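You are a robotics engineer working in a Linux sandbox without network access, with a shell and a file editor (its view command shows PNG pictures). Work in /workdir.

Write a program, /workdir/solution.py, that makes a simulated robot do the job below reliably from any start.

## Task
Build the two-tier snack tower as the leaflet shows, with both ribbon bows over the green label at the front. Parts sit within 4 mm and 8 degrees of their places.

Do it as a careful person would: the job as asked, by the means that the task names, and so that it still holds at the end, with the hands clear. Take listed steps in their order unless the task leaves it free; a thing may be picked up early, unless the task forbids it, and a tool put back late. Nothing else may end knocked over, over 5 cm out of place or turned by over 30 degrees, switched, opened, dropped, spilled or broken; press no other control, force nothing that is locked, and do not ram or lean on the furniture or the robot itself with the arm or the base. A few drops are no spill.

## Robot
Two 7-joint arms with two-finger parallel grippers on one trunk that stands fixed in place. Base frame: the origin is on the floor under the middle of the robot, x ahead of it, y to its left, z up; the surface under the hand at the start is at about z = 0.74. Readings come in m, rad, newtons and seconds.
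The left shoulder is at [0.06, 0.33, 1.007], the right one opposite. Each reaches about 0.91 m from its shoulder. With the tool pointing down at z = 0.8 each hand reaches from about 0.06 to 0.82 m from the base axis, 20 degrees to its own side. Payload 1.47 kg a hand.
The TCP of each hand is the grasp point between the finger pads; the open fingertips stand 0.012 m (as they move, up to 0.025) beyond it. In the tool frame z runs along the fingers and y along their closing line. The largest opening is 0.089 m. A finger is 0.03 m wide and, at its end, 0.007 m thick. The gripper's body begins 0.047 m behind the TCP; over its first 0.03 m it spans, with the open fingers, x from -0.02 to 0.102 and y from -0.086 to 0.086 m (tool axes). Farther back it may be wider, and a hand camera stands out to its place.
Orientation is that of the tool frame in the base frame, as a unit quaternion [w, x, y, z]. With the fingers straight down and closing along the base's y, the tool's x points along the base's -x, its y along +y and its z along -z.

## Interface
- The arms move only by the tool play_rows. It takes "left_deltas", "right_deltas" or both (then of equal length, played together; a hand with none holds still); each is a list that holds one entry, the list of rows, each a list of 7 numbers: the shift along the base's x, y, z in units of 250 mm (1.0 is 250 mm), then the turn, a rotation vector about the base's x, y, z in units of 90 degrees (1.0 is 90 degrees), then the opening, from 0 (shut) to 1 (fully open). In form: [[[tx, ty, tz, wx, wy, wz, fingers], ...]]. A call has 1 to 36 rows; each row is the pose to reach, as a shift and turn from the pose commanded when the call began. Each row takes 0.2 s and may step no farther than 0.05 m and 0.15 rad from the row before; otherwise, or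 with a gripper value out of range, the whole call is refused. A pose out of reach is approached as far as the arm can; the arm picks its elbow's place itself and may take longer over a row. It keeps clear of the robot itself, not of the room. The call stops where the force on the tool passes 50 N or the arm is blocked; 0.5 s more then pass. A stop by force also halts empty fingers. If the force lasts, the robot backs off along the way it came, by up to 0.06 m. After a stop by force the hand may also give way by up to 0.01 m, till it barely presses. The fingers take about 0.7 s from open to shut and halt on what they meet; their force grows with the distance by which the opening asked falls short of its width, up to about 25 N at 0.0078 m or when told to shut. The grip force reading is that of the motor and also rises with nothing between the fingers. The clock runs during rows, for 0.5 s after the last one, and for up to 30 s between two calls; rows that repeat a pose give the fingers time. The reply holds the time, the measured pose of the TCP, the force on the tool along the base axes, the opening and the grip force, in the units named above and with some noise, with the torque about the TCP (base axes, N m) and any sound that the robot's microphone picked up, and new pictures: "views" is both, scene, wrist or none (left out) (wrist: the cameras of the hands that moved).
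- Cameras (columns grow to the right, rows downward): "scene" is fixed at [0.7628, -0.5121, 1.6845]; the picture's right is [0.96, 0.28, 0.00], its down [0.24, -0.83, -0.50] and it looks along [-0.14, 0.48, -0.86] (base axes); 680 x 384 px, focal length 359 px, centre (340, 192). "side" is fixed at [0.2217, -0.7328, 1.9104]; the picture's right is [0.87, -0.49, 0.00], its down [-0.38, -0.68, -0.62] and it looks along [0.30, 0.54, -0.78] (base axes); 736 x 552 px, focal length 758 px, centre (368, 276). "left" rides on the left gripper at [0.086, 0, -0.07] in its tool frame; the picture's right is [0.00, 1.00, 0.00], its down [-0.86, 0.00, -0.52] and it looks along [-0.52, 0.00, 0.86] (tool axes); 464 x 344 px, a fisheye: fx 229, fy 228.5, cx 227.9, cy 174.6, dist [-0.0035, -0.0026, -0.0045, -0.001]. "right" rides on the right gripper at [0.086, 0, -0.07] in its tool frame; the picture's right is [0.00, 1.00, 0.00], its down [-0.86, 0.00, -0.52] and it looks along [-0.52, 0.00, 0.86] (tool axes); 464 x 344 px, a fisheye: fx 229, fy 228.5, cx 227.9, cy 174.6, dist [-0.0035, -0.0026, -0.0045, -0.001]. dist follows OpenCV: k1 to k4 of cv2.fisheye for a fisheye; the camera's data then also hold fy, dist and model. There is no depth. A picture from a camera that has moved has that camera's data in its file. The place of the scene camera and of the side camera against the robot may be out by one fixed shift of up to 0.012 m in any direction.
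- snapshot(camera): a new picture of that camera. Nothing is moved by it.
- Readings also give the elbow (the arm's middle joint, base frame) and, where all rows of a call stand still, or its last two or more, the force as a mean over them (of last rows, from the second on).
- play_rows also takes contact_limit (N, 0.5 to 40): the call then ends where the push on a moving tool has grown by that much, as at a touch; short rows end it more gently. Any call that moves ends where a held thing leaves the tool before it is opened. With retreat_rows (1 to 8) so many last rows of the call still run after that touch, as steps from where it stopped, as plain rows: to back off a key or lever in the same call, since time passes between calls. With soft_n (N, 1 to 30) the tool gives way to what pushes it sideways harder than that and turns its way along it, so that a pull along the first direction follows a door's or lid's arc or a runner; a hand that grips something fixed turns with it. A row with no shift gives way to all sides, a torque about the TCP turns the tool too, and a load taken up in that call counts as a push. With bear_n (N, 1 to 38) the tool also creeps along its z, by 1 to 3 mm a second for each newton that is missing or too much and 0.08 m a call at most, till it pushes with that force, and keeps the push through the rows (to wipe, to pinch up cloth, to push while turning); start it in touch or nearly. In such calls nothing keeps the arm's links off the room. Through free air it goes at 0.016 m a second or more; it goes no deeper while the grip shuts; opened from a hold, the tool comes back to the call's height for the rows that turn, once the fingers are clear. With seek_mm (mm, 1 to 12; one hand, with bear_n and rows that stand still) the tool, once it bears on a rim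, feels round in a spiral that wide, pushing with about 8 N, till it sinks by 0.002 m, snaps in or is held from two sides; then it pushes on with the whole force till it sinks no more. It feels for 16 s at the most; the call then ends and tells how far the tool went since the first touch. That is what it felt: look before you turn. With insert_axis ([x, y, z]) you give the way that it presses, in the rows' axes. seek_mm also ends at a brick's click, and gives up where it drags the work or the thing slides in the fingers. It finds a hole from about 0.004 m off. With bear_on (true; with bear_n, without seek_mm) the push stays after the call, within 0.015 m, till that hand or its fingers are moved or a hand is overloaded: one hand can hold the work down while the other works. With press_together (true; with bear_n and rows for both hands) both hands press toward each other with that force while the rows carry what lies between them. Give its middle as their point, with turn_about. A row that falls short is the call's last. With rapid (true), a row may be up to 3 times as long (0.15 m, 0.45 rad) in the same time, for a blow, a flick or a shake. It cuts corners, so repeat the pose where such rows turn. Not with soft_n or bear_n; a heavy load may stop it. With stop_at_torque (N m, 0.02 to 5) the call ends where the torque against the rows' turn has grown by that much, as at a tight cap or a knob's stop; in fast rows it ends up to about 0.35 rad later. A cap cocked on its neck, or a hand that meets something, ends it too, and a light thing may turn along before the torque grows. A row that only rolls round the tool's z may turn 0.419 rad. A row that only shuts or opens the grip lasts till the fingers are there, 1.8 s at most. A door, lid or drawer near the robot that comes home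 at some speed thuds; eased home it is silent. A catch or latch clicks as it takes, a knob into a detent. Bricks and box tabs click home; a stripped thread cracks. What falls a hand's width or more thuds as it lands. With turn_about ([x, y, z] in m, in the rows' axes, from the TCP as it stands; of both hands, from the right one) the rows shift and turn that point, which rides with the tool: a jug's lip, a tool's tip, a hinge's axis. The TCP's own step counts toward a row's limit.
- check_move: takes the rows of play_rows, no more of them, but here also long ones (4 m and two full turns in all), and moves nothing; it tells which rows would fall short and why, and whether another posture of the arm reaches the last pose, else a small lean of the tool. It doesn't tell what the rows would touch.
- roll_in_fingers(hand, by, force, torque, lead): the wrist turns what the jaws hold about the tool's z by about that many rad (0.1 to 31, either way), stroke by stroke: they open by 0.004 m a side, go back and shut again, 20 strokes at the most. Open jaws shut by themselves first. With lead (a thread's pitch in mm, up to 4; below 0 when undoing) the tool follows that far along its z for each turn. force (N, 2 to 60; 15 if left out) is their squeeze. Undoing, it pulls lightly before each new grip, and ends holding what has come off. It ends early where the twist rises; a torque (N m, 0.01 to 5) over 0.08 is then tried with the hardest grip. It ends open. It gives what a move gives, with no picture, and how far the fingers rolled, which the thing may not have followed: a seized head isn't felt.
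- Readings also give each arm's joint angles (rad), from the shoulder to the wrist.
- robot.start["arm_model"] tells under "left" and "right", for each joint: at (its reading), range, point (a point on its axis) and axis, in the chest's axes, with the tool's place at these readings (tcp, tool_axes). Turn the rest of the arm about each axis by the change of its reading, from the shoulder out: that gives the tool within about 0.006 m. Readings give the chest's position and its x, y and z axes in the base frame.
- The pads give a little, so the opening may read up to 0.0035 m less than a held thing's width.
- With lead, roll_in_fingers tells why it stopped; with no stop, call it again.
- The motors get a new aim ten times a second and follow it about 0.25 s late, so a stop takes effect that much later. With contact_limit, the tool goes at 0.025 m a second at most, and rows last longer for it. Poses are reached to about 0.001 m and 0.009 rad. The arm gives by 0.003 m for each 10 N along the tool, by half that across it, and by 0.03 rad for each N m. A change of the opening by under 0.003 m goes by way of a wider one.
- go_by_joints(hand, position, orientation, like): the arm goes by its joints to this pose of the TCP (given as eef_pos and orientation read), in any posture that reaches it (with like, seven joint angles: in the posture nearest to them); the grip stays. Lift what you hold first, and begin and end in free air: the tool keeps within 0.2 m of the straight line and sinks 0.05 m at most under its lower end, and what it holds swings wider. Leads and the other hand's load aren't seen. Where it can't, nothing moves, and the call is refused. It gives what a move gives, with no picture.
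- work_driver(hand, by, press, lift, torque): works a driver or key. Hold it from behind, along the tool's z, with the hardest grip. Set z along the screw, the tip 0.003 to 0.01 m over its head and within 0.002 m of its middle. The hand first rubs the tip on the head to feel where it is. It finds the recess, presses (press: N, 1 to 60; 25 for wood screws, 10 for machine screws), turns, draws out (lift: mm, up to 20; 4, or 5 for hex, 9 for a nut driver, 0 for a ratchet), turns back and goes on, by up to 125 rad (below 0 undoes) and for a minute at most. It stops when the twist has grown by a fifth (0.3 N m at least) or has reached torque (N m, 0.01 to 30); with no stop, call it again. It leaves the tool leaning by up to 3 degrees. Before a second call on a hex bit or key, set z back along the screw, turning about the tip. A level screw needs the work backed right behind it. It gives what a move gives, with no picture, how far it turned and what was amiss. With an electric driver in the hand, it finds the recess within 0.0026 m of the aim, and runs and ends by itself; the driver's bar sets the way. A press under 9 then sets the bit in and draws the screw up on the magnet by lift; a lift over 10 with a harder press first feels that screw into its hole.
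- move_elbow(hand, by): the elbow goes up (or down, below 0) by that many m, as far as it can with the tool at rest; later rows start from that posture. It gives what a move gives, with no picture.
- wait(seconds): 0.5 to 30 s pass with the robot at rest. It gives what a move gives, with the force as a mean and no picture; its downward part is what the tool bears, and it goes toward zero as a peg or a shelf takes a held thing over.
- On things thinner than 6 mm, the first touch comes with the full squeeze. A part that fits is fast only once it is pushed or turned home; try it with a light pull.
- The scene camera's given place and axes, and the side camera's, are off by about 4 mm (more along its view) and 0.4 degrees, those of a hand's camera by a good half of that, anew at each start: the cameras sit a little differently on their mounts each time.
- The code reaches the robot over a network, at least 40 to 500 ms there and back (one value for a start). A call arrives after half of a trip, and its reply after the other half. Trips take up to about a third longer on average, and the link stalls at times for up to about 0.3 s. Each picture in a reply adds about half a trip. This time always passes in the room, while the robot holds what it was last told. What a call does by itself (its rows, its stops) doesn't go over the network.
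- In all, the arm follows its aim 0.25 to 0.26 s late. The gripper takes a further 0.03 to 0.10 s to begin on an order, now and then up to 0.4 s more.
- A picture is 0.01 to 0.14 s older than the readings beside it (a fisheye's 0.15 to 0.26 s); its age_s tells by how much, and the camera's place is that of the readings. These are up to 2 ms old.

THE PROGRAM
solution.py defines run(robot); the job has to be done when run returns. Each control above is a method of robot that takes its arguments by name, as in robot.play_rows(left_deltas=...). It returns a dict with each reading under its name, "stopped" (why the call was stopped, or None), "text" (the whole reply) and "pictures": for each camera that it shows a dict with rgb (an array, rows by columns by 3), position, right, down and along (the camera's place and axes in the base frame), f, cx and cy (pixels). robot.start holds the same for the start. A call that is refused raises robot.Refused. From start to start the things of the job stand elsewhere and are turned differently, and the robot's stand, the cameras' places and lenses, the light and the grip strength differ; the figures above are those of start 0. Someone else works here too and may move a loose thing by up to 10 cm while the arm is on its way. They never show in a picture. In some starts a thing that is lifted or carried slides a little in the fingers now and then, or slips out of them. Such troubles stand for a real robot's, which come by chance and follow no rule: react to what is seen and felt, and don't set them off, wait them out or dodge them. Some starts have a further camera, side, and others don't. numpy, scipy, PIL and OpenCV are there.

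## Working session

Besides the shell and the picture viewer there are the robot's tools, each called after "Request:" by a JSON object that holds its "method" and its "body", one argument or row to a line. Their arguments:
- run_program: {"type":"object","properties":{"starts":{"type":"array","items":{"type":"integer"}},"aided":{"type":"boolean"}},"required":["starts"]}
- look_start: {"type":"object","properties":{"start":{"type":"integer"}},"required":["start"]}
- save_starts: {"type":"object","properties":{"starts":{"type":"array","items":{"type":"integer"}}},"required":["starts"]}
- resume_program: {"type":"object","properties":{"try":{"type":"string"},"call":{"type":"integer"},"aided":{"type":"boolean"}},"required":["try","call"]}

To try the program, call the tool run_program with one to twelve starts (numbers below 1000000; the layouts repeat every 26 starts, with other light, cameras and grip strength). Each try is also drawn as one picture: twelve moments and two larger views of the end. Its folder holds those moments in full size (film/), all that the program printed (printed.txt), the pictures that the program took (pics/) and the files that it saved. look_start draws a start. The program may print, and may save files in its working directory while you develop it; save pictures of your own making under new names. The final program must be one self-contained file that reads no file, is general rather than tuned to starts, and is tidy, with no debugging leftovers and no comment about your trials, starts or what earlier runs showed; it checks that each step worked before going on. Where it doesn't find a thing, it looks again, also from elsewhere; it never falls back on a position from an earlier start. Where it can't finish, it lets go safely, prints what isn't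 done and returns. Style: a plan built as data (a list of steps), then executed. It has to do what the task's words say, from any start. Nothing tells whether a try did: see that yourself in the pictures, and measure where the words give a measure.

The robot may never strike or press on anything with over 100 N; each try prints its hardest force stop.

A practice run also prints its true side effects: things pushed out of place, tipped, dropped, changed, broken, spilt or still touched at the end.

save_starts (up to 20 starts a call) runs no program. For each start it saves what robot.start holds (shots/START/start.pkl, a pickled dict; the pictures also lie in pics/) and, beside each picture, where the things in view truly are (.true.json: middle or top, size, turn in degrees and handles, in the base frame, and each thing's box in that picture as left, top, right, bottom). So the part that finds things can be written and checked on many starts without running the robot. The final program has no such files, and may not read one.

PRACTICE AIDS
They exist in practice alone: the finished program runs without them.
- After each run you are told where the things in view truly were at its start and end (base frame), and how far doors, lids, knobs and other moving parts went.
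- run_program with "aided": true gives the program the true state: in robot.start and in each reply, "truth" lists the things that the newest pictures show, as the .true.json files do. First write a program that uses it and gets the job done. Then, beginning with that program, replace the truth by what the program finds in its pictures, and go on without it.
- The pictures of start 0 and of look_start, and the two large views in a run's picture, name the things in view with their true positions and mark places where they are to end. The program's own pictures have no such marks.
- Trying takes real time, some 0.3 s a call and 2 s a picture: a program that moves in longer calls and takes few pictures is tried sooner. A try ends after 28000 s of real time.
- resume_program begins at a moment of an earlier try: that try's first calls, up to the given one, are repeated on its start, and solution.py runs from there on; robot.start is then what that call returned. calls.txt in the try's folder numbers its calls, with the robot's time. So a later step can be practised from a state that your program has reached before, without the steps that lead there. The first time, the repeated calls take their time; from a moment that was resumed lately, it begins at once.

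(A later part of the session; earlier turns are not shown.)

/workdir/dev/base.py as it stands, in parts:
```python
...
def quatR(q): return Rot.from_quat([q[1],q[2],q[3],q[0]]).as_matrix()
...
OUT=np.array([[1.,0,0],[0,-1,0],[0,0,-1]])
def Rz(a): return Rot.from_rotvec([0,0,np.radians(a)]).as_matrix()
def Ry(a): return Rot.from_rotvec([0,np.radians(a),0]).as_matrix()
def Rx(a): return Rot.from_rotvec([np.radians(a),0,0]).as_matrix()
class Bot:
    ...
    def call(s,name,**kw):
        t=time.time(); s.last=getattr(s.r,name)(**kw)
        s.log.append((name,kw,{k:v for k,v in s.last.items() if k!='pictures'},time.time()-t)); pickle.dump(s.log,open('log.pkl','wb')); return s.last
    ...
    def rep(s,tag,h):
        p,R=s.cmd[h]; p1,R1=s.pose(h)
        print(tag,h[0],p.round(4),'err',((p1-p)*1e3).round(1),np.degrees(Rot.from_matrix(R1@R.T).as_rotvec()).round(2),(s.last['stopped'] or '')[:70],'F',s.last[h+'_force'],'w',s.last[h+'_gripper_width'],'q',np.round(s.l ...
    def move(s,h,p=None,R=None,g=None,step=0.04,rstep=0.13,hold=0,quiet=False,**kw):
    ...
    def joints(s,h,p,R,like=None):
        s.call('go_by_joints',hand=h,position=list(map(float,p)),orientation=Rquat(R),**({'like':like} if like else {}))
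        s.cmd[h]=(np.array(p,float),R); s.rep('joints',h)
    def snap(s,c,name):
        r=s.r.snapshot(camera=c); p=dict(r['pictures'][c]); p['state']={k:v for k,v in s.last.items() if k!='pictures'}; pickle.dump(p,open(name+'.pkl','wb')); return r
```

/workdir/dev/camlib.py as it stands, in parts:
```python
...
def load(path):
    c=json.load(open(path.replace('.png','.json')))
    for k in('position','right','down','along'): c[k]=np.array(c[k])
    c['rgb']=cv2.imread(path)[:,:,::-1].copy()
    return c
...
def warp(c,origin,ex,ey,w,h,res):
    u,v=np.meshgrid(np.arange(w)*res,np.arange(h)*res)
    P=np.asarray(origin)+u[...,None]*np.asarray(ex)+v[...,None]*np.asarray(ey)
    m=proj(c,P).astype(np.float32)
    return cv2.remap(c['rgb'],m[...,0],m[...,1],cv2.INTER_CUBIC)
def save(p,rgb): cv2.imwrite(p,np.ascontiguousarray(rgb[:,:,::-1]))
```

```bash
cd /workdir; grep -E '^(move|joints|wait)' runs/005_start1/printed.txt | head -30 | cut -c1-220; python3 - <<'E'
import pickle,sys
sys.path.insert(0,'dev')
from camlib import *
L=pickle.load(open('runs/005_start1/log.pkl','rb'))
print([round(l[3],1) for l in L])
print(L[0][2]['text'][:300]); print(list(L[3][2]))
ims=[pickle.load(open(f'runs/005_start1/g{i}.pkl','rb'))['rgb'] for i in range(8)]+[pickle.load(open(f'runs/005_start1/own3.pkl','rb'))['rgb']]
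save('/tmp/a.png',np.vstack([np.hstack(ims[i:i+3]) for i in(0,3,6)]))
E
```

```text
joints l [0.45 0.3  1.  ] err [ 0.5  0.4 -0.2] [-0.11  0.23 -0.11]  F [-0.7, -0.3, 0.2] w 0.0889 q [ 0.09 -0.28 -0.02  2.23 -0.    1.19  0.08] t 3.8
joints r [ 0.45 -0.3   1.  ] err [ 0.   0.1 -0.4] [ 0.    0.   -0.11]  F [0.6, -0.3, 0.4] w 0.0888 q [ 0.08 -0.28 -0.    2.24  0.    1.18  0.08] t 7.7
move l [0.6  0.45 0.95] err [0.1 0.5 3.2] [-0.11  0.11 -0.23]  F [-0.1, -0.8, 0.8] w 0.0889 q [-0.07  0.3  -0.17  1.71  0.06  1.14 -0.26] t 10.5
move l [0.7 0.3 0.9] err [-0.1  0.9  3.5] [-0.11  0.11 -0.11]  F [0.3, -0.2, -0.4] w 0.0889 q [ 0.1   0.65 -0.09  1.31  0.06  1.18  0.01] t 13.1
move l [0.6  0.   0.92] err [0.2 1.3 0.1] [-0.08 -0.08 -0.  ]  F [-0.6, 0.3, -0.3] w 0.0889 q [ 0.35  0.62  0.28  1.34 -0.17  1.21 -0.93] t 16.7
move l [0.45 0.1  0.92] err [ 0.4 -1.1  0.3] [-0.14 -0.21  0.1 ]  F [0.7, -0.3, -0.4] w 0.0889 q [ 0.5  -0.    0.04  2.18  0.    0.96  1.58] t 22.5
move l [0.8  0.3  0.92] err [ 0.8 -1.6  1.1] [-0.04 -0.13  0.11]  F [1.8, 0.3, 0.0] w 0.0889 q [-0.04  0.61  0.08  1.64 -0.27  0.2   0.26] t 26.3
move l [0.4  0.1  0.95] err [-0.2 -0.1 -0.2] [-0.15  0.07 -0.03]  F [0.7, -0.2, -0.4] w 0.0889 q [-1.55  0.96  1.86  2.62 -0.31  0.58 -1.  ] t 30.6
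move l [0.4  0.1  0.95] err [0.8 0.8 0.2] [-0.03 -0.11  0.04]  F [-1.3, 0.1, -0.6] w 0.0889 q [-1.42 -0.45  2.15  1.84 -0.21  1.58 -0.83] t 34.0
move l [0.45 0.3  1.  ] err [ 0.6 -0.5  0.3] [ 0.    0.   -0.11]  F [0.6, -0.3, 1.1] w 0.0889 q [-1.84  0.61  2.14  2.21 -0.52  1.33  0.52] t 37.7
move l [0.55 0.1  0.95] err [1.4 1.9 0.4] [0.11 0.11 0.  ]  F [0.4, -0.4, 0.0] w 0.0889 q [-0.5   0.48  1.12  1.75 -0.47  1.21  0.75] t 39.8
wait l [0.55 0.1  0.95] err [1.1 1.4 0.1] [-0.11  0.    0.  ]  F [-0.2, -0.6, -0.5] w 0.0889 q [-0.5   0.48  1.12  1.75 -0.47  1.2   0.75] t 41.2
wait l [0.55 0.1  0.95] err [1.2 1.4 0.1] [-0.11  0.    0.  ]  F [-0.7, -0.2, 0.1] w 0.0889 q [-0.5   0.48  1.12  1.75 -0.47  1.2   0.75] t 42.5
wait l [0.55 0.1  0.95] err [1.2 1.4 0.1] [-0.11  0.    0.  ]  F [1.1, 0.3, 0.4] w 0.0889 q [-0.5   0.48  1.12  1.75 -0.47  1.2   0.75] t 43.9
move l [0.5505 0.1    0.95  ] err [0.7 1.4 0.1] [-0.11  0.    0.  ]  F [-0.3, 0.1, 0.4] w 0.0889 q [-0.5   0.48  1.12  1.75 -0.47  1.2   0.75] t 44.9
move l [0.551 0.1   0.95 ] err [-0.2  0.1  0.2] [-0.11  0.   -0.11]  F [-0.6, -0.4, 0.0] w 0.0889 q [-0.49  0.48  1.12  1.75 -0.47  1.2   0.75] t 46.0
move l [0.5515 0.1    0.95  ] err [-0.2  0.   0. ] [0. 0. 0.]  F [0.4, 0.7, -0.7] w 0.0889 q [-0.49  0.49  1.12  1.75 -0.47  1.2   0.75] t 47.1
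move l [0.5505 0.1    0.95  ] err [-0.2  0.3  0.2] [-0.11  0.   -0.11]  F [0.1, 0.2, -0.2] w 0.0889 q [-0.5   0.48  1.12  1.75 -0.46  1.2   0.75] t 48.3
move l [0.5495 0.1    0.95  ] err [ 0.3 -0.3  0.4] [-0.11  0.   -0.11]  F [-0.6, 0.4, 0.2] w 0.0889 q [-0.5   0.48  1.12  1.76 -0.46  1.2   0.75] t 49.3
move l [0.5495 0.101  0.95  ] err [-0.1 -0.4  0.5] [-0.11  0.   -0.11]  F [0.4, 0.1, 0.0] w 0.0889 q [-0.5   0.48  1.12  1.76 -0.46  1.2   0.75] t 50.4
move l [0.5495 0.102  0.95  ] err [ 0.2 -0.  -0.5] [-0.11  0.   -0.11]  F [-0.3, 0.4, 0.9] w 0.0889 q [-0.5   0.48  1.12  1.76 -0.46  1.2   0.75] t 51.4
move l [0.5495 0.101  0.95  ] err [0.5 0.1 0.4] [ 0.    0.   -0.11]  F [-0.6, 0.1, -0.4] w 0.0889 q [-0.5   0.48  1.12  1.76 -0.46  1.2   0.75] t 52.5
move l [0.5495 0.1    0.95  ] err [ 1.   0.2 -0.7] [ 0.    0.   -0.11]  F [0.1, -0.1, -0.5] w 0.0889 q [-0.49  0.48  1.12  1.76 -0.46  1.2   0.75] t 53.6
move l [0.5495 0.1    0.948 ] err [ 0.7 -0.1 -0.2] [0. 0. 0.]  F [-0.2, -0.7, 1.2] w 0.0889 q [-0.49  0.48  1.12  1.76 -0.47  1.19  0.75] t 54.6
move l [0.5495 0.1    0.928 ] err [-0.3 -0.1 -0.2] [-0.11  0.    0.  ]  F [-0.8, 0.4, 0.5] w 0.0889 q [-0.48  0.5   1.09  1.8  -0.48  1.15  0.77] t 55.7
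move l [0.5495 0.1    0.928 ] err [-0.2  0.2 -0.5] [-0.11  0.   -0.11]  F [-0.2, -0.2, -0.3] w 0.0889 q [-0.48  0.5   1.09  1.8  -0.48  1.14  0.77] t 56.7
move l [0.5495 0.1    0.928 ] err [-0.2  0.2 -0.6] [-0.11  0.   -0.11]  F [0.2, 0.0, 0.0] w 0.0889 q [-0.48  0.5   1.09  1.8  -0.48  1.14  0.77] t 57.8
move l [0.55 0.1  0.92] err [ 0.2 -0.1 -0.3] [-0.11  0.    0.  ]  F [1.2, 1.2, -0.8] w 0.0889 q [-0.47  0.51  1.08  1.8  -0.5   1.13  0.77] t 59.1
move l [0.55 0.1  0.9 ] err [-0.8 -1.3  0.7] [-0.11  0.   -0.11]  F [0.3, -0.1, -0.1] w 0.0889 q [-0.47  0.54  1.07  1.83 -0.53  1.09  0.8 ] t 60.7
move l [0.45 0.3  1.05] err [-1.  -0.5  0.3] [-0.23 -0.23 -0.11]  F [0.1, -0.1, 0.7] w 0.0889 q [-1.84  0.61  2.21  2.09 -0.48  1.46  0.52] t 63.4
[3.5, 3.3, 2.9, 2.2, 3.9, 5.4, 4.2, 4.0, 3.5, 2.7, 2.4, 1.2, 1.2, 0.8, 1.5, 1.0, 1.0, 1.0, 0.9, 1.4, 0.6, 1.0, 0.6, 0.7, 1.2, 0.8, 0.9, 1.2, 1.6, 1.8, 1.4, 3.7, 3.3, 2.3, 1.6, 2.3, 3.4, 3.4, 4.1]
clock: 3.8
left_eef_pos: [0.4505, 0.3004, 0.9998]
left_orientation: [0.001, 1.0, -0.001, -0.002]
left_force: [-0.7, -0.3, 0.2]
left_torque: [0.02, -0.01, 0.01]
left_gripper_width: 0.0889
left_grip_force: 0.1
left_joint angles: [0.094, -0.279, -0.017, 2.234, -0.003, 1.19, 0.077]
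left_elbow: [0.0285, 
['stopped', 'text', 'clock', 'left_eef_pos', 'left_orientation', 'left_force', 'left_torque', 'left_gripper_width', 'left_grip_force', 'left_joint angles', 'left_elbow', 'right_eef_pos', 'right_orientation', 'right_force', 'right_torque', 'right_gripper_width', 'right_grip_force', 'right_joint angles', 'right_elbow', "left joints allow a turn about the tool's z of", 'chest position', 'chest axes']
```

View /tmp/a.png

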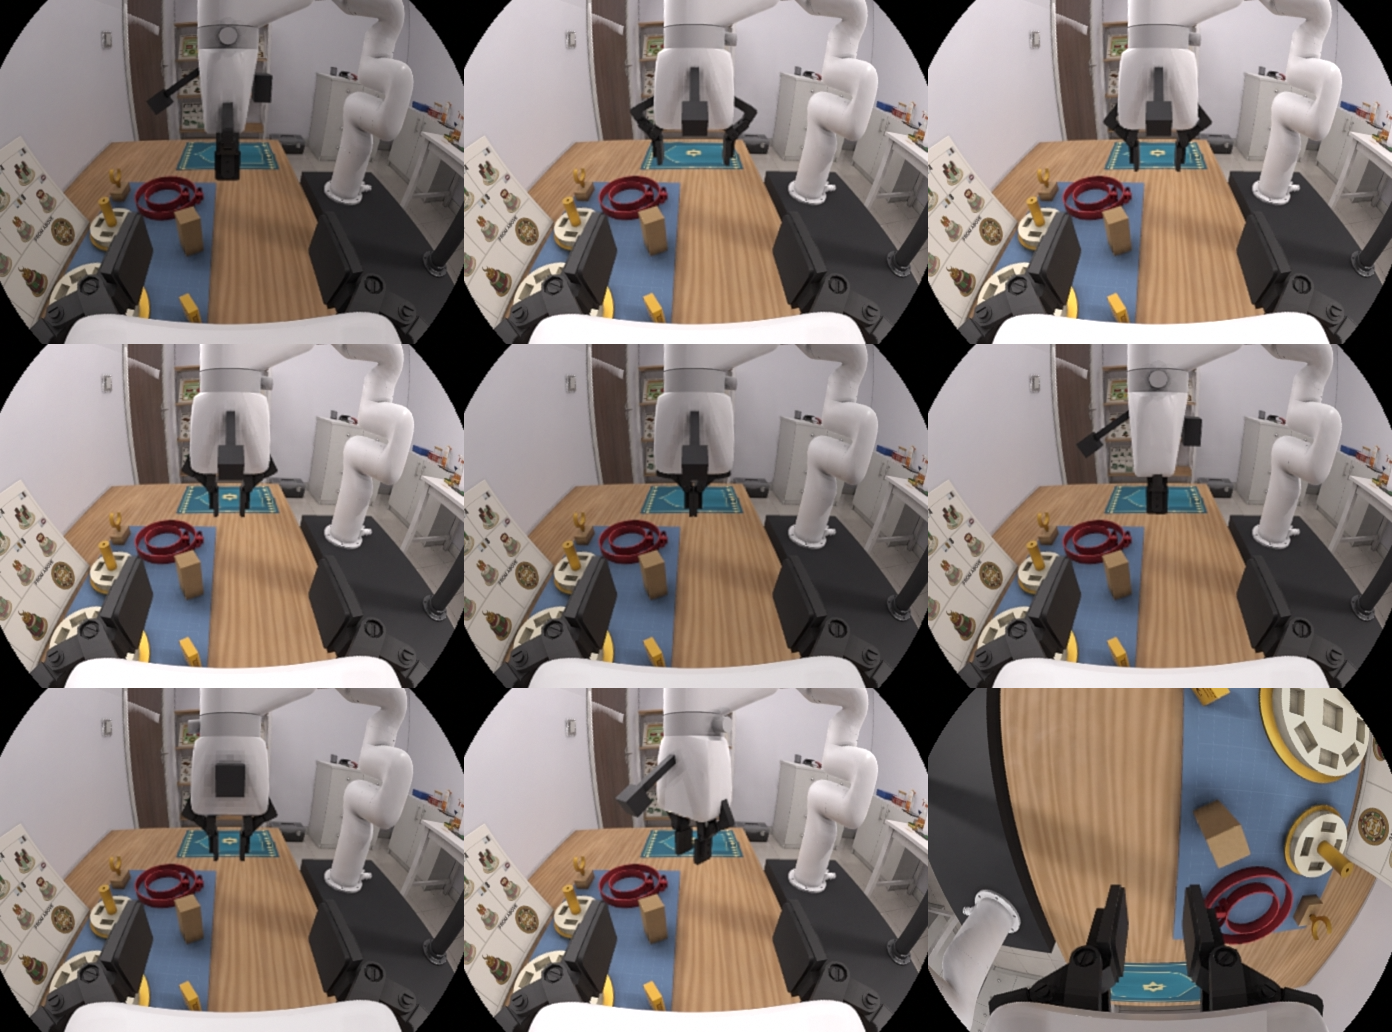

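```bash
cd /workdir; cat > /tmp/v.py <<'E'
import pickle,sys
sys.path.insert(0,'/workdir/dev')
from camlib import *
from base import *
def rect(i,ax,off=0):
    c=pickle.load(open(f'/workdir/runs/005_start1/g{i}.pkl','rb')); s=c['state']
    p=np.array(s['right_eef_pos']);R=quatR(s['right_orientation'])
    res=.0005
    n=R[:,1-ax]; n=n*np.sign(n@(c['position']-p))
    im=warp(c,p-R[:,ax]*.12-R[:,2]*.26+n*off,R[:,ax],R[:,2],480,600,res).astype(float)
    im=(255*(im/255)**.6).astype(np.uint8)
    for k in range(0,600,40):
        im[k,::4]=(0,255,255)
        if k<480: im[::4,k]=(0,255,255)
    im[520,::2]=(255,0,0); im[::2,240]=(255,0,0)
    return im
save('/tmp/a.png',np.vstack([np.hstack([rect(0,0),rect(5,0),rect(1,1,.012)]),np.hstack([rect(2,1,.012),rect(6,1,.012),rect(4,1,.012)])]))
E
python3 /tmp/v.py
```

```text
(no output)
```

View /tmp/a.png

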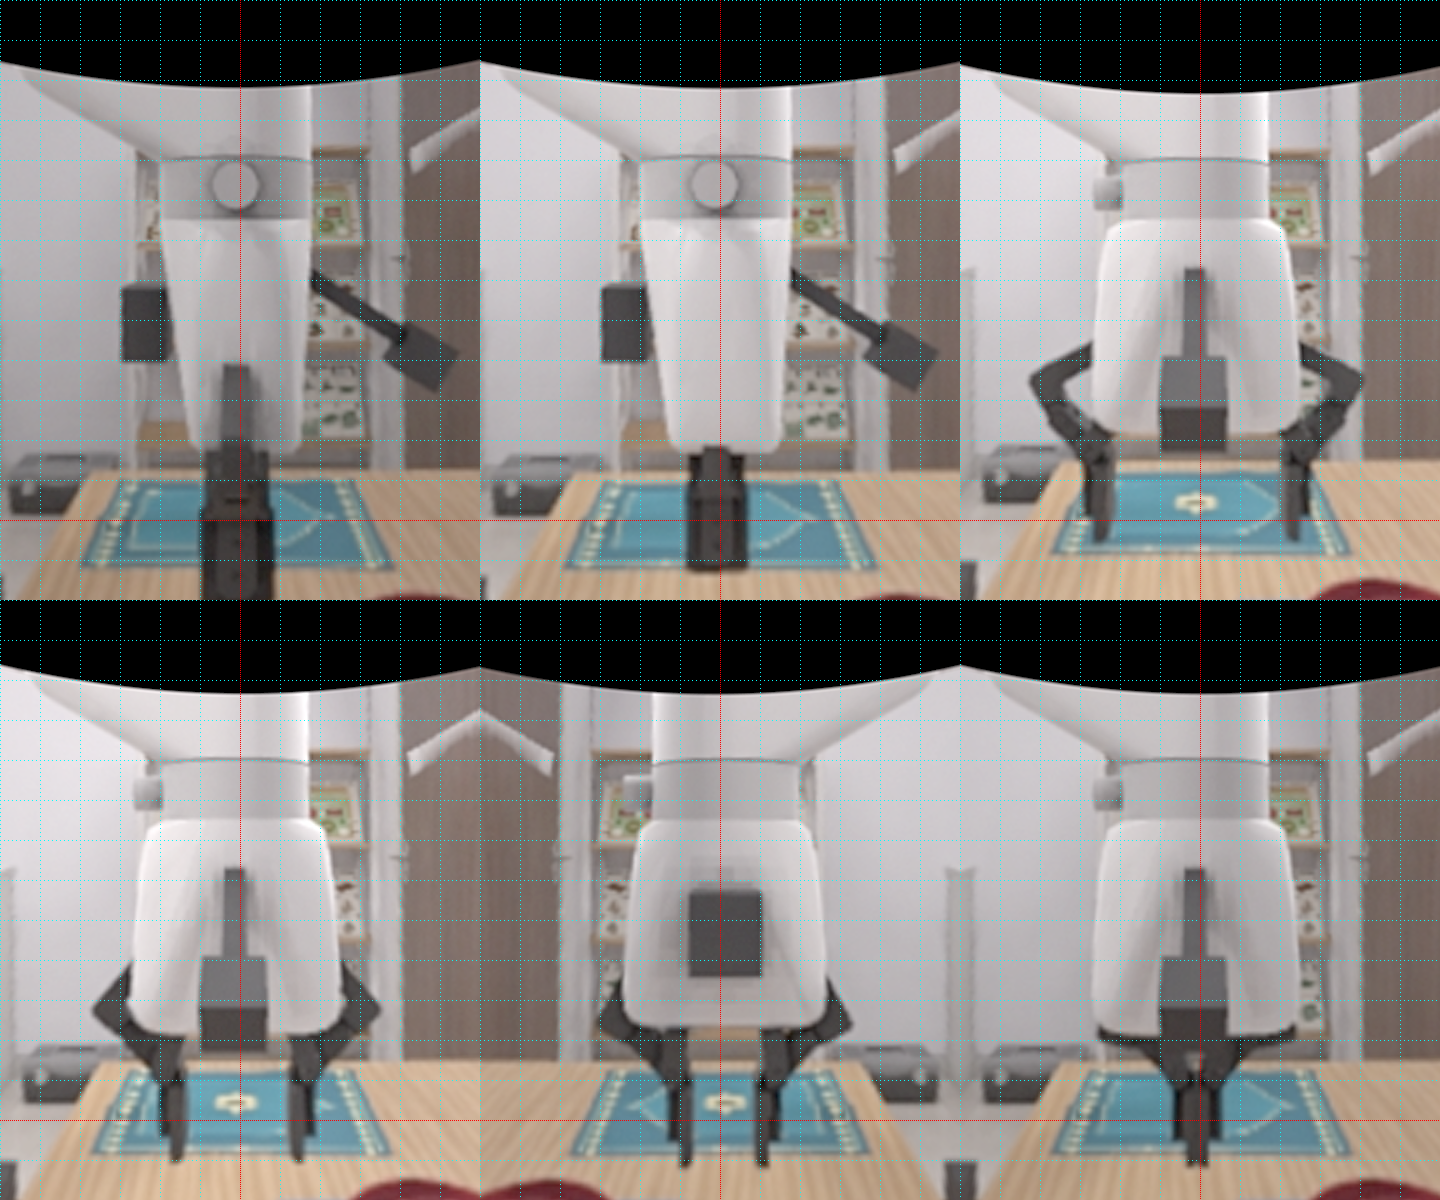

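```bash
cd /workdir/dev; cat base.py > ../solution.py; cat >> ../solution.py <<'E'
def run(robot):
    b=Bot(robot); print('T0',time.time())
    T={t['name']:t for t in robot.start['truth']}
    base=np.array(T['tower base']['centre']); yaw=T['tower base']['yaw']
    hoop=np.array(T['large ribbon hoop']['centre']); tier=np.array(T['upper tier']['centre'])
    like=[0,0,0,1.8,0,1.3,0]
    b.joints('left',[.32,.3,1.02],OUT,like)
    b.joints('right',[.45,-.3,1.0],OUT,like)
    if abs(yaw+90)>20:
        turn=(-90-yaw+180)%360-180
        h='left' if base[1]>0 else 'right'
        if h=='left': b.joints('right',[.3,-.4,1.0],OUT,like)
        a=yaw+90*round((150-turn/2-yaw)/90)
        u=Rz(a)@[1,0,0]; R=Rz((a+90+90)%180-90)@OUT
        p=base+u*.0375; p[2]=.781-.012+.023
        b.joints(h,p+[0,0,.1],R,like); b.move(h,p+[0,0,.03],g=.045/.089,hold=2); b.move(h,p,contact_limit=5); b.move(h,g=0.)
        b.call('wait',seconds=1); b.rep('wait',h)
        b.move(h,p+[0,0,.01]); b.call('wait',seconds=1); b.rep('wait',h)
        p2=base+Rz(turn)@(p-base)+[-.06 if base[0]>.6 else 0,0,0]
        b.move(h,p2+[0,0,.01],Rz(turn)@R); b.snap(h,'turned'); b.move(h,p2-[0,0,.002],contact_limit=4); b.move(h,g=.045/.089); b.move(h,p2+[0,0,.12])
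        b.joints(h,[.32,.3 if h=='left' else -.3,1.02],OUT,like)
    else:
        # tier underside
        p=tier.copy(); p[2]=.849-.008
        b.joints('right',p+[0,0,.08],OUT,like); b.move('right',p,g=.6); b.move('right',g=0.); b.snap('right','tierhand'); b.move('right',p+[0,0,.1])
        b.joints('right',[.5,-.1,1.08],OUT,like); b.call('wait',seconds=1); b.rep('wait','right')
        b.move('right',None,Rx(60)@OUT)
        b.joints('left',[.48,.13,1.06],Rz(-90)@Ry(-100)@OUT,like); b.snap('left','under'); b.snap('right','tierhand2')
        b.move('right',None,Rx(10)@OUT); b.snap('left','under2')
        b.joints('left',[.32,.3,1.02],OUT,like)
        b.joints('right',p+[0,0,.1],OUT,like); b.move('right',p+[0,0,.01]); b.move('right',p-[0,0,.003],contact_limit=4); b.move('right',g=.6); b.move('right',p+[0,0,.1])
        # hoop
        R=Ry(-20)@OUT; c=hoop+[.0095,0,0]
        tip=np.array([c[0]-.102,c[1],.749+.0075]); p=tip-R[:,2]*.024
        b.joints('right',p+[0,0,.08],R,like); b.move('right',g=.35); b.snap('right','hoopA'); b.move('right',p,contact_limit=4); b.snap('right','hoopB'); b.move('right',g=0.); b.move('right',p+[0,0,.08]); b.snap('right','hoopC')
        b.joints('right',[.4,-.15,.98],R,like); b.snap('right','hoopD')
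        b.joints('left',[.48,.08,1.0],Rz(-90)@Ry(-100)@OUT,like); b.snap('left','hoopE')
        b.joints('left',[.32,.3,1.02],OUT,like)
        b.joints('right',p+[0,0,.08],R,like); b.move('right',p+[0,0,.01]); b.move('right',p-[0,0,.003],contact_limit=4); b.move('right',g=.35); b.move('right',p+[0,0,.1])
    print('T1',time.time())
E
```

```text
(no output)
```

Request:
{"method": "run_program", "body": {
  "starts": [0,24,19],
  "aided": true
}}

```text
start 0: the program ran to its end; ended at 63 s after 39 calls; force stops 0; side effects: none; picture: runs/006_start0/film.png
truly, at the start (base frame, m): tower base middle [0.564, 0.008, 0.765], turned -90.0 degrees; pandan wafer pack middle [0.772, 0.279, 0.795], turned -174.0 degrees; chocolate wafer pack middle [0.459, 0.226, 0.795], turned -43.0 degrees; pandan wafer pack middle [0.539, 0.165, 0.795], turned -174.0 degrees; chocolate wafer pack middle [0.729, 0.337, 0.795], turned -132.0 degrees; pandan wafer pack middle [0.75, -0.05, 0.795], turned -63.0 degrees; chocolate wafer pack middle [0.601, 0.326, 0.795], turned 176.0 degrees; pandan wafer pack middle [0.488, 0.314, 0.795], turned 128.0 degrees; chocolate wafer pack middle [0.844, 0.248, 0.786], turned 34.0 degrees; toffee bar middle [0.571, 0.268, 0.784], turned 11.0 degrees; toffee bar middle [0.411, 0.42, 0.775], turned -76.0 degrees; toffee bar middle [0.334, 0.076, 0.775], turned 148.0 degrees; toffee bar middle [0.665, 0.161, 0.784], turned 156.0 degrees; card column middle [0.504, -0.159, 0.796], turned 47.0 degrees; upper tier middle [0.69, -0.2, 0.799], turned -90.0 degrees; large ribbon hoop middle [0.58, -0.34, 0.762], turned -90.0 degrees
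truly, at the end (base frame, m): tower base middle [0.564, 0.008, 0.765], turned -90.0 degrees; pandan wafer pack middle [0.772, 0.279, 0.795], turned -174.0 degrees; chocolate wafer pack middle [0.459, 0.226, 0.795], turned -43.0 degrees; pandan wafer pack middle [0.539, 0.165, 0.795], turned -174.0 degrees; chocolate wafer pack middle [0.729, 0.337, 0.795], turned -131.0 degrees; pandan wafer pack middle [0.75, -0.05, 0.795], turned -63.0 degrees; chocolate wafer pack middle [0.601, 0.326, 0.795], turned 176.0 degrees; pandan wafer pack middle [0.488, 0.314, 0.795], turned 128.0 degrees; chocolate wafer pack middle [0.844, 0.248, 0.786], turned 34.0 degrees; toffee bar middle [0.571, 0.268, 0.784], turned 11.0 degrees; toffee bar middle [0.411, 0.42, 0.775], turned -76.0 degrees; toffee bar middle [0.334, 0.076, 0.775], turned 148.0 degrees; toffee bar middle [0.665, 0.161, 0.784], turned 156.0 degrees; card column middle [0.504, -0.159, 0.796], turned 47.0 degrees; upper tier middle [0.69, -0.2, 0.799], turned -90.0 degrees; large ribbon hoop middle [0.586, -0.325, 0.762], turned -84.0 degrees
8 -0.02  1.04  0.22] t 33.7
move r [ 0.69  -0.2    0.838] err [-0.2  0.4  1.9] [-0.23 -0.11 -0.11]  F [0.4, 0.0, 0.2] w 0.0532 q [ 0.18  0.72  0.03  1.38 -0.02  1.04  0.22] t 35.7
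move r [ 0.69  -0.2    0.941] err [-0.1 -0.9 -2.3] [-0.11  0.   -0.11]  F [-0.3, -0.2, -1.5] w 0.0532 q [ 0.18  0.64  0.03  1.23 -0.02  1.28  0.22] t 36.9
joints r [ 0.4793 -0.34    0.8591] err [-0.4 -0.3 -0.1] [ 0.07 -0.15  0.25]  F [0.0, 0.2, 0.6] w 0.0532 q [-0.69 -0.2   0.73  2.68  0.44  0.28 -0.35] t 39.3
move r [ 0.4793 -0.34    0.8591] err [-0.2 -0.3  0. ] [ 0.09 -0.15  0.13]  F [1.2, 0.0, -0.9] w 0.0312 q [-0.69 -0.2   0.73  2.68  0.43  0.28 -0.35] t 40.3
move r [ 0.4793 -0.34    0.7791] err [ 0.7 -0.5 16.9] [-0.02 -0.15  0.11] stopped in row 2 (right hand): the force on the tool changed by as muc F [-0.1, -0.9, 0.1] w 0.0312 q [-0.69  0.09  0.58  2.7  -0.38  0.02  0.25] t 44.0
move r [ 0.48   -0.3405  0.796 ] err [0.  0.2 0. ] [0.11 0.   0.02]  F [0.4, -0.3, 0.0] w 0.0134 q [-0.7   0.09  0.59  2.7  -0.37  0.02  0.25] t 45.4
move r [ 0.4793 -0.34    0.8591] err [-0.7  1.6  0.3] [-0.02  0.11  0.11]  F [0.0, -0.4, 0.0] w 0.0134 q [-0.74 -0.21  0.78  2.68  0.47  0.28 -0.37] t 46.5
joints r [ 0.4  -0.15  0.98] err [0.4 0.2 0. ] [-0.07  0.08 -0.25]  F [0.1, 0.6, 0.2] w 0.0134 q [ 0.53 -0.51  0.04  2.58 -0.23  0.79  0.71] t 48.9
joints l [0.48 0.08 1.  ] err [ 0.4 -0.1 -0.3] [-0.1   0.1  -0.12]  F [-0.1, -0.1, 0.4] w 0.0887 q [ 1.87 -1.3  -1.66  2.37  0.8   0.67 -2.26] t 52.4
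joints l [0.32 0.3  1.02] err [-0.5  0.4  0.1] [0.   0.11 0.11]  F [0.6, -0.7, -0.3] w 0.0887 q [ 0.05 -0.77  0.04  2.52  0.03  1.39  0.08] t 56.0
joints r [ 0.4793 -0.34    0.8591] err [-0.1  0.2 -0.4] [-0.15  0.19  0.21]  F [0.1, 0.1, 0.0] w 0.0134 q [-0.71 -0.2   0.74  2.68  0.43  0.28 -0.34] t 58.2
move r [ 0.4793 -0.34    0.7891] err [0.3 0.7 2.5] [-0.13 -0.28  0.09]  F [-5.1, -0.9, 9.8] w 0.0134 q [-0.63  0.11  0.49  2.69 -0.57  0.    0.41] t 59.5
move r [ 0.4793 -0.34    0.7761] err [ 0.6  0.9 15.7] [-0.13 -0.28  0.09] stopped in row 1 (right hand): the force on the tool changed by as muc F [0.1, -0.4, -0.3] w 0.0134 q [-0.65  0.11  0.52  2.69 -0.55  0.    0.39] t 60.4
move r [ 0.4799 -0.3391  0.7918] err [ 0.2 -0.4  0.2] [-0.09  0.11 -0.13]  F [-1.8, -0.5, 2.1] w 0.0308 q [-0.64  0.11  0.5   2.69 -0.56  0.01  0.4 ] t 61.4
move r [ 0.4793 -0.34    0.8791] err [ 0.  -0.2 -0.8] [-0.02  0.11  0.11]  F [0.0, -0.5, -0.5] w 0.0308 q [-0.84 -0.3   0.88  2.66  0.59  0.38 -0.46] t 62.8
T1 1797926633.4000363

start 24: the program crashed; ended at 9 s after 3 calls; force stops 0; side effects: none; picture: runs/006_start24/film.png
truly, at the start (base frame, m): tower base middle [0.698, -0.042, 0.765], turned -180.0 degrees; pandan wafer pack middle [0.638, 0.297, 0.795], turned 43.0 degrees; chocolate wafer pack middle [0.822, 0.351, 0.786], turned 121.0 degrees; pandan wafer pack middle [0.539, 0.056, 0.795], turned 142.0 degrees; chocolate wafer pack middle [0.657, 0.395, 0.786], turned 55.0 degrees; pandan wafer pack middle [0.743, 0.27, 0.795], turned -55.0 degrees; chocolate wafer pack middle [0.436, 0.162, 0.751], turned -81.0 degrees; pandan wafer pack middle [0.88, 0.277, 0.786], turned 24.0 degrees; chocolate wafer pack middle [0.574, 0.137, 0.795], turned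 26.0 degrees; toffee bar middle [0.904, 0.199, 0.775], turned -6.0 degrees; toffee bar middle [0.759, 0.219, 0.784], turned -37.0 degrees; toffee bar middle [0.571, 0.195, 0.784], turned 143.0 degrees; toffee bar middle [0.442, -0.017, 0.756], turned 131.0 degrees; card column middle [0.569, -0.277, 0.796], turned 145.0 degrees; upper tier middle [0.74, -0.3, 0.799], turned -90.0 degrees; large ribbon hoop middle [0.631, -0.44, 0.762], turned -90.0 degrees
truly, at the end (base frame, m): tower base middle [0.698, -0.042, 0.765], turned -180.0 degrees; pandan wafer pack middle [0.638, 0.297, 0.795], turned 43.0 degrees; chocolate wafer pack middle [0.822, 0.351, 0.786], turned 121.0 degrees; pandan wafer pack middle [0.539, 0.056, 0.795], turned 142.0 degrees; chocolate wafer pack middle [0.657, 0.395, 0.786], turned 55.0 degrees; pandan wafer pack middle [0.743, 0.27, 0.795], turned -55.0 degrees; chocolate wafer pack middle [0.436, 0.162, 0.751], turned -81.0 degrees; pandan wafer pack middle [0.88, 0.277, 0.786], turned 24.0 degrees; chocolate wafer pack middle [0.574, 0.137, 0.795], turned 26.0 degrees; toffee bar middle [0.904, 0.199, 0.775], turned -6.0 degrees; toffee bar middle [0.759, 0.219, 0.784], turned -37.0 degrees; toffee bar middle [0.571, 0.195, 0.784], turned 143.0 degrees; toffee bar middle [0.442, -0.017, 0.756], turned 131.0 degrees; card column middle [0.569, -0.277, 0.796], turned 145.0 degrees; upper tier middle [0.74, -0.3, 0.799], turned -90.0 degrees; large ribbon hoop middle [0.631, -0.44, 0.762], turned -90.0 degrees
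T0 1797926536.4750304
joints l [0.32 0.3  1.02] err [-0.3  0.4  0. ] [-0.34 -0.11  0.  ]  F [0.3, -0.4, -0.2] w 0.0889 q [ 0.05 -0.77  0.04  2.53  0.04  1.38  0.07] t 4.0
joints r [ 0.45 -0.3   1.  ] err [-0.1 -0.3  0.1] [ 0.   -0.23 -0.11]  F [-0.6, 0.5, 0.3] w 0.0889 q [ 0.09 -0.29 -0.01  2.24 -0.    1.18  0.08] t 8.0
Traceback (most recent call last):
  File "solution.py", line 54, in run
    b.joints(h,p+[0,0,.1],R,like); b.move(h,p+[0,0,.03],g=.045/.089,hold=2); b.move(h,p,contact_limit=5); b.move(h,g=0.)
    ~~~~~~~~^^^^^^^^^^^^^^^^^^^^^
  File "solution.py", line 35, in joints
    s.call('go_by_joints',hand=h,position=list(map(float,p)),orientation=Rquat(R),**({'like':like} if like else {}))
    ~~~~~~^^^^^^^^^^^^^^^^^^^^^^^^^^^^^^^^^^^^^^^^^^^^^^^^^^^^^^^^^^^^^^^^^^^^^^^^^^^^^^^^^^^^^^^^^^^^^^^^^^^^^^^^^^
  File "solution.py", line 16, in call
    t=time.time(); s.last=getattr(s.r,name)(**kw)
                          ~~~~~~~~~~~~~~~~~^^^^^^
Refused: it found no way there; nothing moved

start 19: the program ran to its end; ended at 30 s after 15 calls; force stops 0; side effects: none; picture: runs/006_start19/film.png
truly, at the start (base frame, m): tower base middle [0.491, -0.186, 0.765], turned 5.0 degrees; pandan wafer pack middle [0.594, 0.067, 0.795], turned -76.0 degrees; chocolate wafer pack middle [0.645, -0.01, 0.795], turned -69.0 degrees; pandan wafer pack middle [0.848, 0.262, 0.751], turned 96.0 degrees; chocolate wafer pack middle [0.568, 0.284, 0.795], turned 72.0 degrees; pandan wafer pack middle [0.712, 0.181, 0.795], turned -81.0 degrees; chocolate wafer pack middle [0.518, 0.369, 0.786], turned 153.0 degrees; pandan wafer pack middle [0.655, 0.213, 0.795], turned 180.0 degrees; chocolate wafer pack middle [0.484, 0.277, 0.795], turned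 -21.0 degrees; toffee bar middle [0.712, 0.4, 0.775], turned 41.0 degrees; toffee bar middle [0.516, 0.125, 0.784], turned -74.0 degrees; toffee bar middle [0.403, 0.21, 0.748], turned -93.0 degrees; toffee bar middle [0.903, 0.197, 0.775], turned 107.0 degrees; card column middle [0.739, -0.133, 0.796], turned 161.0 degrees; upper tier middle [0.687, -0.262, 0.799], turned -90.0 degrees; large ribbon hoop middle [0.579, -0.403, 0.762], turned -90.0 degrees
truly, at the end (base frame, m): tower base middle [0.492, -0.186, 0.765], turned -90.0 degrees; pandan wafer pack middle [0.594, 0.067, 0.795], turned -76.0 degrees; chocolate wafer pack middle [0.645, -0.01, 0.795], turned -69.0 degrees; pandan wafer pack middle [0.848, 0.262, 0.751], turned 96.0 degrees; chocolate wafer pack middle [0.568, 0.284, 0.795], turned 72.0 degrees; pandan wafer pack middle [0.712, 0.181, 0.795], turned -81.0 degrees; chocolate wafer pack middle [0.518, 0.369, 0.786], turned 153.0 degrees; pandan wafer pack middle [0.655, 0.213, 0.795], turned 180.0 degrees; chocolate wafer pack middle [0.484, 0.277, 0.795], turned -21.0 degrees; toffee bar middle [0.712, 0.4, 0.775], turned 41.0 degrees; toffee bar middle [0.516, 0.125, 0.784], turned -74.0 degrees; toffee bar middle [0.403, 0.21, 0.748], turned -93.0 degrees; toffee bar middle [0.903, 0.197, 0.775], turned 107.0 degrees; card column middle [0.739, -0.133, 0.796], turned 161.0 degrees; upper tier middle [0.687, -0.262, 0.799], turned -90.0 degrees; large ribbon hoop middle [0.579, -0.403, 0.762], turned -90.0 degrees
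T0 1797926537.9712827
joints l [0.32 0.3  1.02] err [ 0.   0.3 -0.7] [ 0.   -0.23  0.11]  F [0.1, 0.1, -1.3] w 0.0885 q [ 0.08 -0.77  0.02  2.53  0.02  1.38  0.1 ] t 3.8
joints r [ 0.45 -0.3   1.  ] err [-0.4 -0.5 -0.3] [ 0.11  0.   -0.23]  F [0.1, 0.0, 0.3] w 0.0888 q [ 0.08 -0.28 -0.01  2.24 -0.    1.19  0.08] t 7.4
joints r [ 0.4536 -0.1893  0.892 ] err [-0.2 -0.5 -0.3] [ 0.15  0.17 -0.22]  F [0.4, 0.1, -0.4] w 0.0888 q [-1.33 -1.15  1.34  2.25  1.11  1.48  1.02] t 9.8
move r [ 0.4536 -0.1893  0.822 ] err [ 3.1 -1.8 -2. ] [ 0.08 -0.08 -0.06]  F [0.2, 0.2, -1.0] w 0.0452 q [-1.37 -1.19  1.52  2.31  1.26  1.35  0.98] t 11.2
move r [ 0.4536 -0.1893  0.792 ] err [ 3.2 -0.8 -1.9] [ 0.08 -0.08 -0.06]  F [-0.8, -0.4, 0.5] w 0.0452 q [-1.39 -1.21  1.61  2.31  1.32  1.3   0.96] t 13.0
move r [ 0.4536 -0.1893  0.792 ] err [ 2.3 -0.7 -1.8] [ 0.08  0.08 -0.06]  F [0.5, -0.9, 0.0] w 0.0337 q [-1.39 -1.21  1.61  2.31  1.32  1.3   0.96] t 14.0
wait r [ 0.4536 -0.1893  0.792 ] err [ 2.5 -0.7 -1.8] [ 0.16  0.01 -0.06]  F [1.4, 0.2, -0.3] w 0.0337 q [-1.39 -1.21  1.61  2.31  1.32  1.3   0.96] t 15.6
move r [ 0.4536 -0.1893  0.802 ] err [ 0.5 -1.1 -0.1] [ 0.07  0.25 -0.06]  F [0.3, 0.1, -4.1] w 0.0337 q [-1.38 -1.19  1.58  2.31  1.29  1.32  0.97] t 16.6
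wait r [ 0.4536 -0.1893  0.802 ] err [ 0.8 -1.1 -0.3] [ 0.07  0.25 -0.06]  F [-0.4, 0.4, -4.1] w 0.0337 q [-1.38 -1.2   1.58  2.31  1.29  1.32  0.97] t 18.2
move r [ 0.491  -0.1485  0.802 ] err [-0.4 -0.1  0.1] [0.   0.   0.11]  F [-0.4, 0.2, -4.9] w 0.0337 q [-1.46 -1.34  1.57  2.13  1.37  1.45  2.7 ] t 21.6
move r [ 0.491  -0.1485  0.79  ] err [-0.5  0.2  0.2] [ 0.11 -0.11 -0.11] stopped in row 1 (right hand): the force on the tool changed by as muc F [1.4, -0.1, -4.1] w 0.0337 q [-1.46 -1.35  1.6   2.14  1.4   1.43  2.7 ] t 23.2
move r [ 0.4905 -0.1483  0.7902] err [0.1 0.1 0.1] [0. 0. 0.]  F [-0.2, 0.1, -0.5] w 0.0451 q [-1.46 -1.35  1.6   2.14  1.4   1.43  2.7 ] t 24.2
move r [ 0.491  -0.1485  0.912 ] err [-2.1 -2.  -0.7] [-0.   -0.11 -0.  ]  F [0.0, 0.0, 0.7] w 0.0451 q [-1.44 -1.23  1.34  2.05  1.16  1.6   2.74] t 25.7
joints r [ 0.32 -0.3   1.02] err [-0.1 -0.2  0.1] [0.   0.23 0.23]  F [-0.1, 0.2, 0.6] w 0.0451 q [ 0.05 -0.76  0.05  2.52  0.03  1.39  0.07] t 29.7
T1 1797926577.465435
```

```bash
cd /workdir; grep -h '^T[01]' runs/00[678]*/printed.txt
```

```text
T0 1797926533.0635915
T1 1797926633.4000363
T0 1797926537.9712827
T1 1797926577.465435
T0 1797926536.4750304
```

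```bash
cd /workdir; head -16 runs/006_start0/printed.txt | cut -c1-200 | tail -13; python3 - <<'E'
import pickle,sys
sys.path.insert(0,'dev')
from camlib import *
ims=[pickle.load(open(f'runs/006_start0/{n}.pkl','rb'))['rgb'] for n in 'tierhand under under2 hoopA hoopB hoopC hoopD hoopE tierhand2'.split()]
save('/tmp/a.png',cv2.resize(np.vstack([np.hstack(ims[i:i+3]) for i in(0,3,6)]),None,fx=1.25,fy=1.25,interpolation=cv2.INTER_CUBIC))
E
```

```text
joints r [ 0.69  -0.2    0.921] err [ 0.2  0.  -0.5] [ 0.23  0.11 -0.23]  F [-0.2, 1.0, -0.2] w 0.0886 q [ 0.22  0.65 -0.02  1.26  0.02  1.23  0.2 ] t 9.2
move r [ 0.69  -0.2    0.841] err [-0.3 -1.6 -1.7] [ 0.23  0.   -0.23]  F [0.1, -0.1, 0.3] w 0.0529 q [ 0.21  0.72 -0.02  1.39  0.02  1.04  0.19] t 10.3
move r [ 0.69  -0.2    0.841] err [-0.3 -1.2 -1.5] [ 0.34  0.   -0.23]  F [-1.1, 0.6, -0.2] w 0.0261 q [ 0.21  0.72 -0.02  1.39  0.02  1.04  0.19] t 11.6
move r [ 0.69  -0.2    0.941] err [ 0.  -1.6  0.3] [ 0.23 -0.11 -0.23]  F [0.6, -0.2, -0.7] w 0.0261 q [ 0.21  0.64 -0.02  1.23  0.02  1.28  0.2 ] t 13.1
joints r [ 0.5  -0.1   1.08] err [ 0.   0.1 -0.1] [ 0.11  0.   -0.11]  F [0.6, 1.0, -0.3] w 0.0261 q [ 0.41  0.06  0.07  1.64 -0.    1.44  0.48] t 15.2
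wait r [ 0.5  -0.1   1.08] err [ 0.   0.1 -0.1] [ 0.11  0.   -0.11]  F [-0.1, 0.5, -0.8] w 0.0261 q [ 0.41  0.06  0.07  1.64 -0.    1.44  0.48] t 16.9
move r [ 0.5  -0.1   1.08] err [ 0.3 -0.8  0.5] [ 0.    0.21 -0.14]  F [-0.7, -0.4, -0.4] w 0.0261 q [ 0.26 -0.09 -0.17  2.1   1.1   1.28 -0.35] t 19.3
joints l [0.48 0.13 1.06] err [-0.2 -0.1  0.5] [ 0.02 -0.01 -0.11]  F [-0.1, -0.7, 0.0] w 0.0887 q [ 1.69 -1.07 -1.56  2.35  0.92  0.89 -2.18] t 22.6
move r [ 0.5  -0.1   1.08] err [-0.1 -0.5 -0.9] [0.21 0.09 0.24]  F [-0.3, -0.2, -1.2] w 0.0261 q [ 0.35 -0.    0.05  1.75  0.17  1.33  0.37] t 24.9
joints l [0.32 0.3  1.02] err [-0.1  0.   0. ] [ 0.11 -0.11  0.  ]  F [0.9, -0.3, -0.1] w 0.0887 q [ 0.05 -0.77  0.04  2.52  0.03  1.38  0.08] t 28.4
joints r [ 0.69  -0.2    0.941] err [-0.3  0.3  0.3] [ 0.34  0.11 -0.11]  F [0.4, 0.1, 0.1] w 0.0261 q [ 0.18  0.64  0.03  1.22 -0.01  1.28  0.21] t 30.6
move r [ 0.69  -0.2    0.851] err [0.5 0.6 2.7] [-0.23  0.   -0.11]  F [-0.4, -0.5, -0.9] w 0.0261 q [ 0.18  0.7   0.03  1.36 -0.02  1.07  0.22] t 32.6
move r [ 0.69  -0.2    0.838] err [-0.4  0.4  2.4] [-0.23  0.   -0.11]  F [0.0, 0.6, -0.8] w 0.0261 q [ 0.18  0.72  0.03  1.38 -0.02  1.04  0.22] t 33.7
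```

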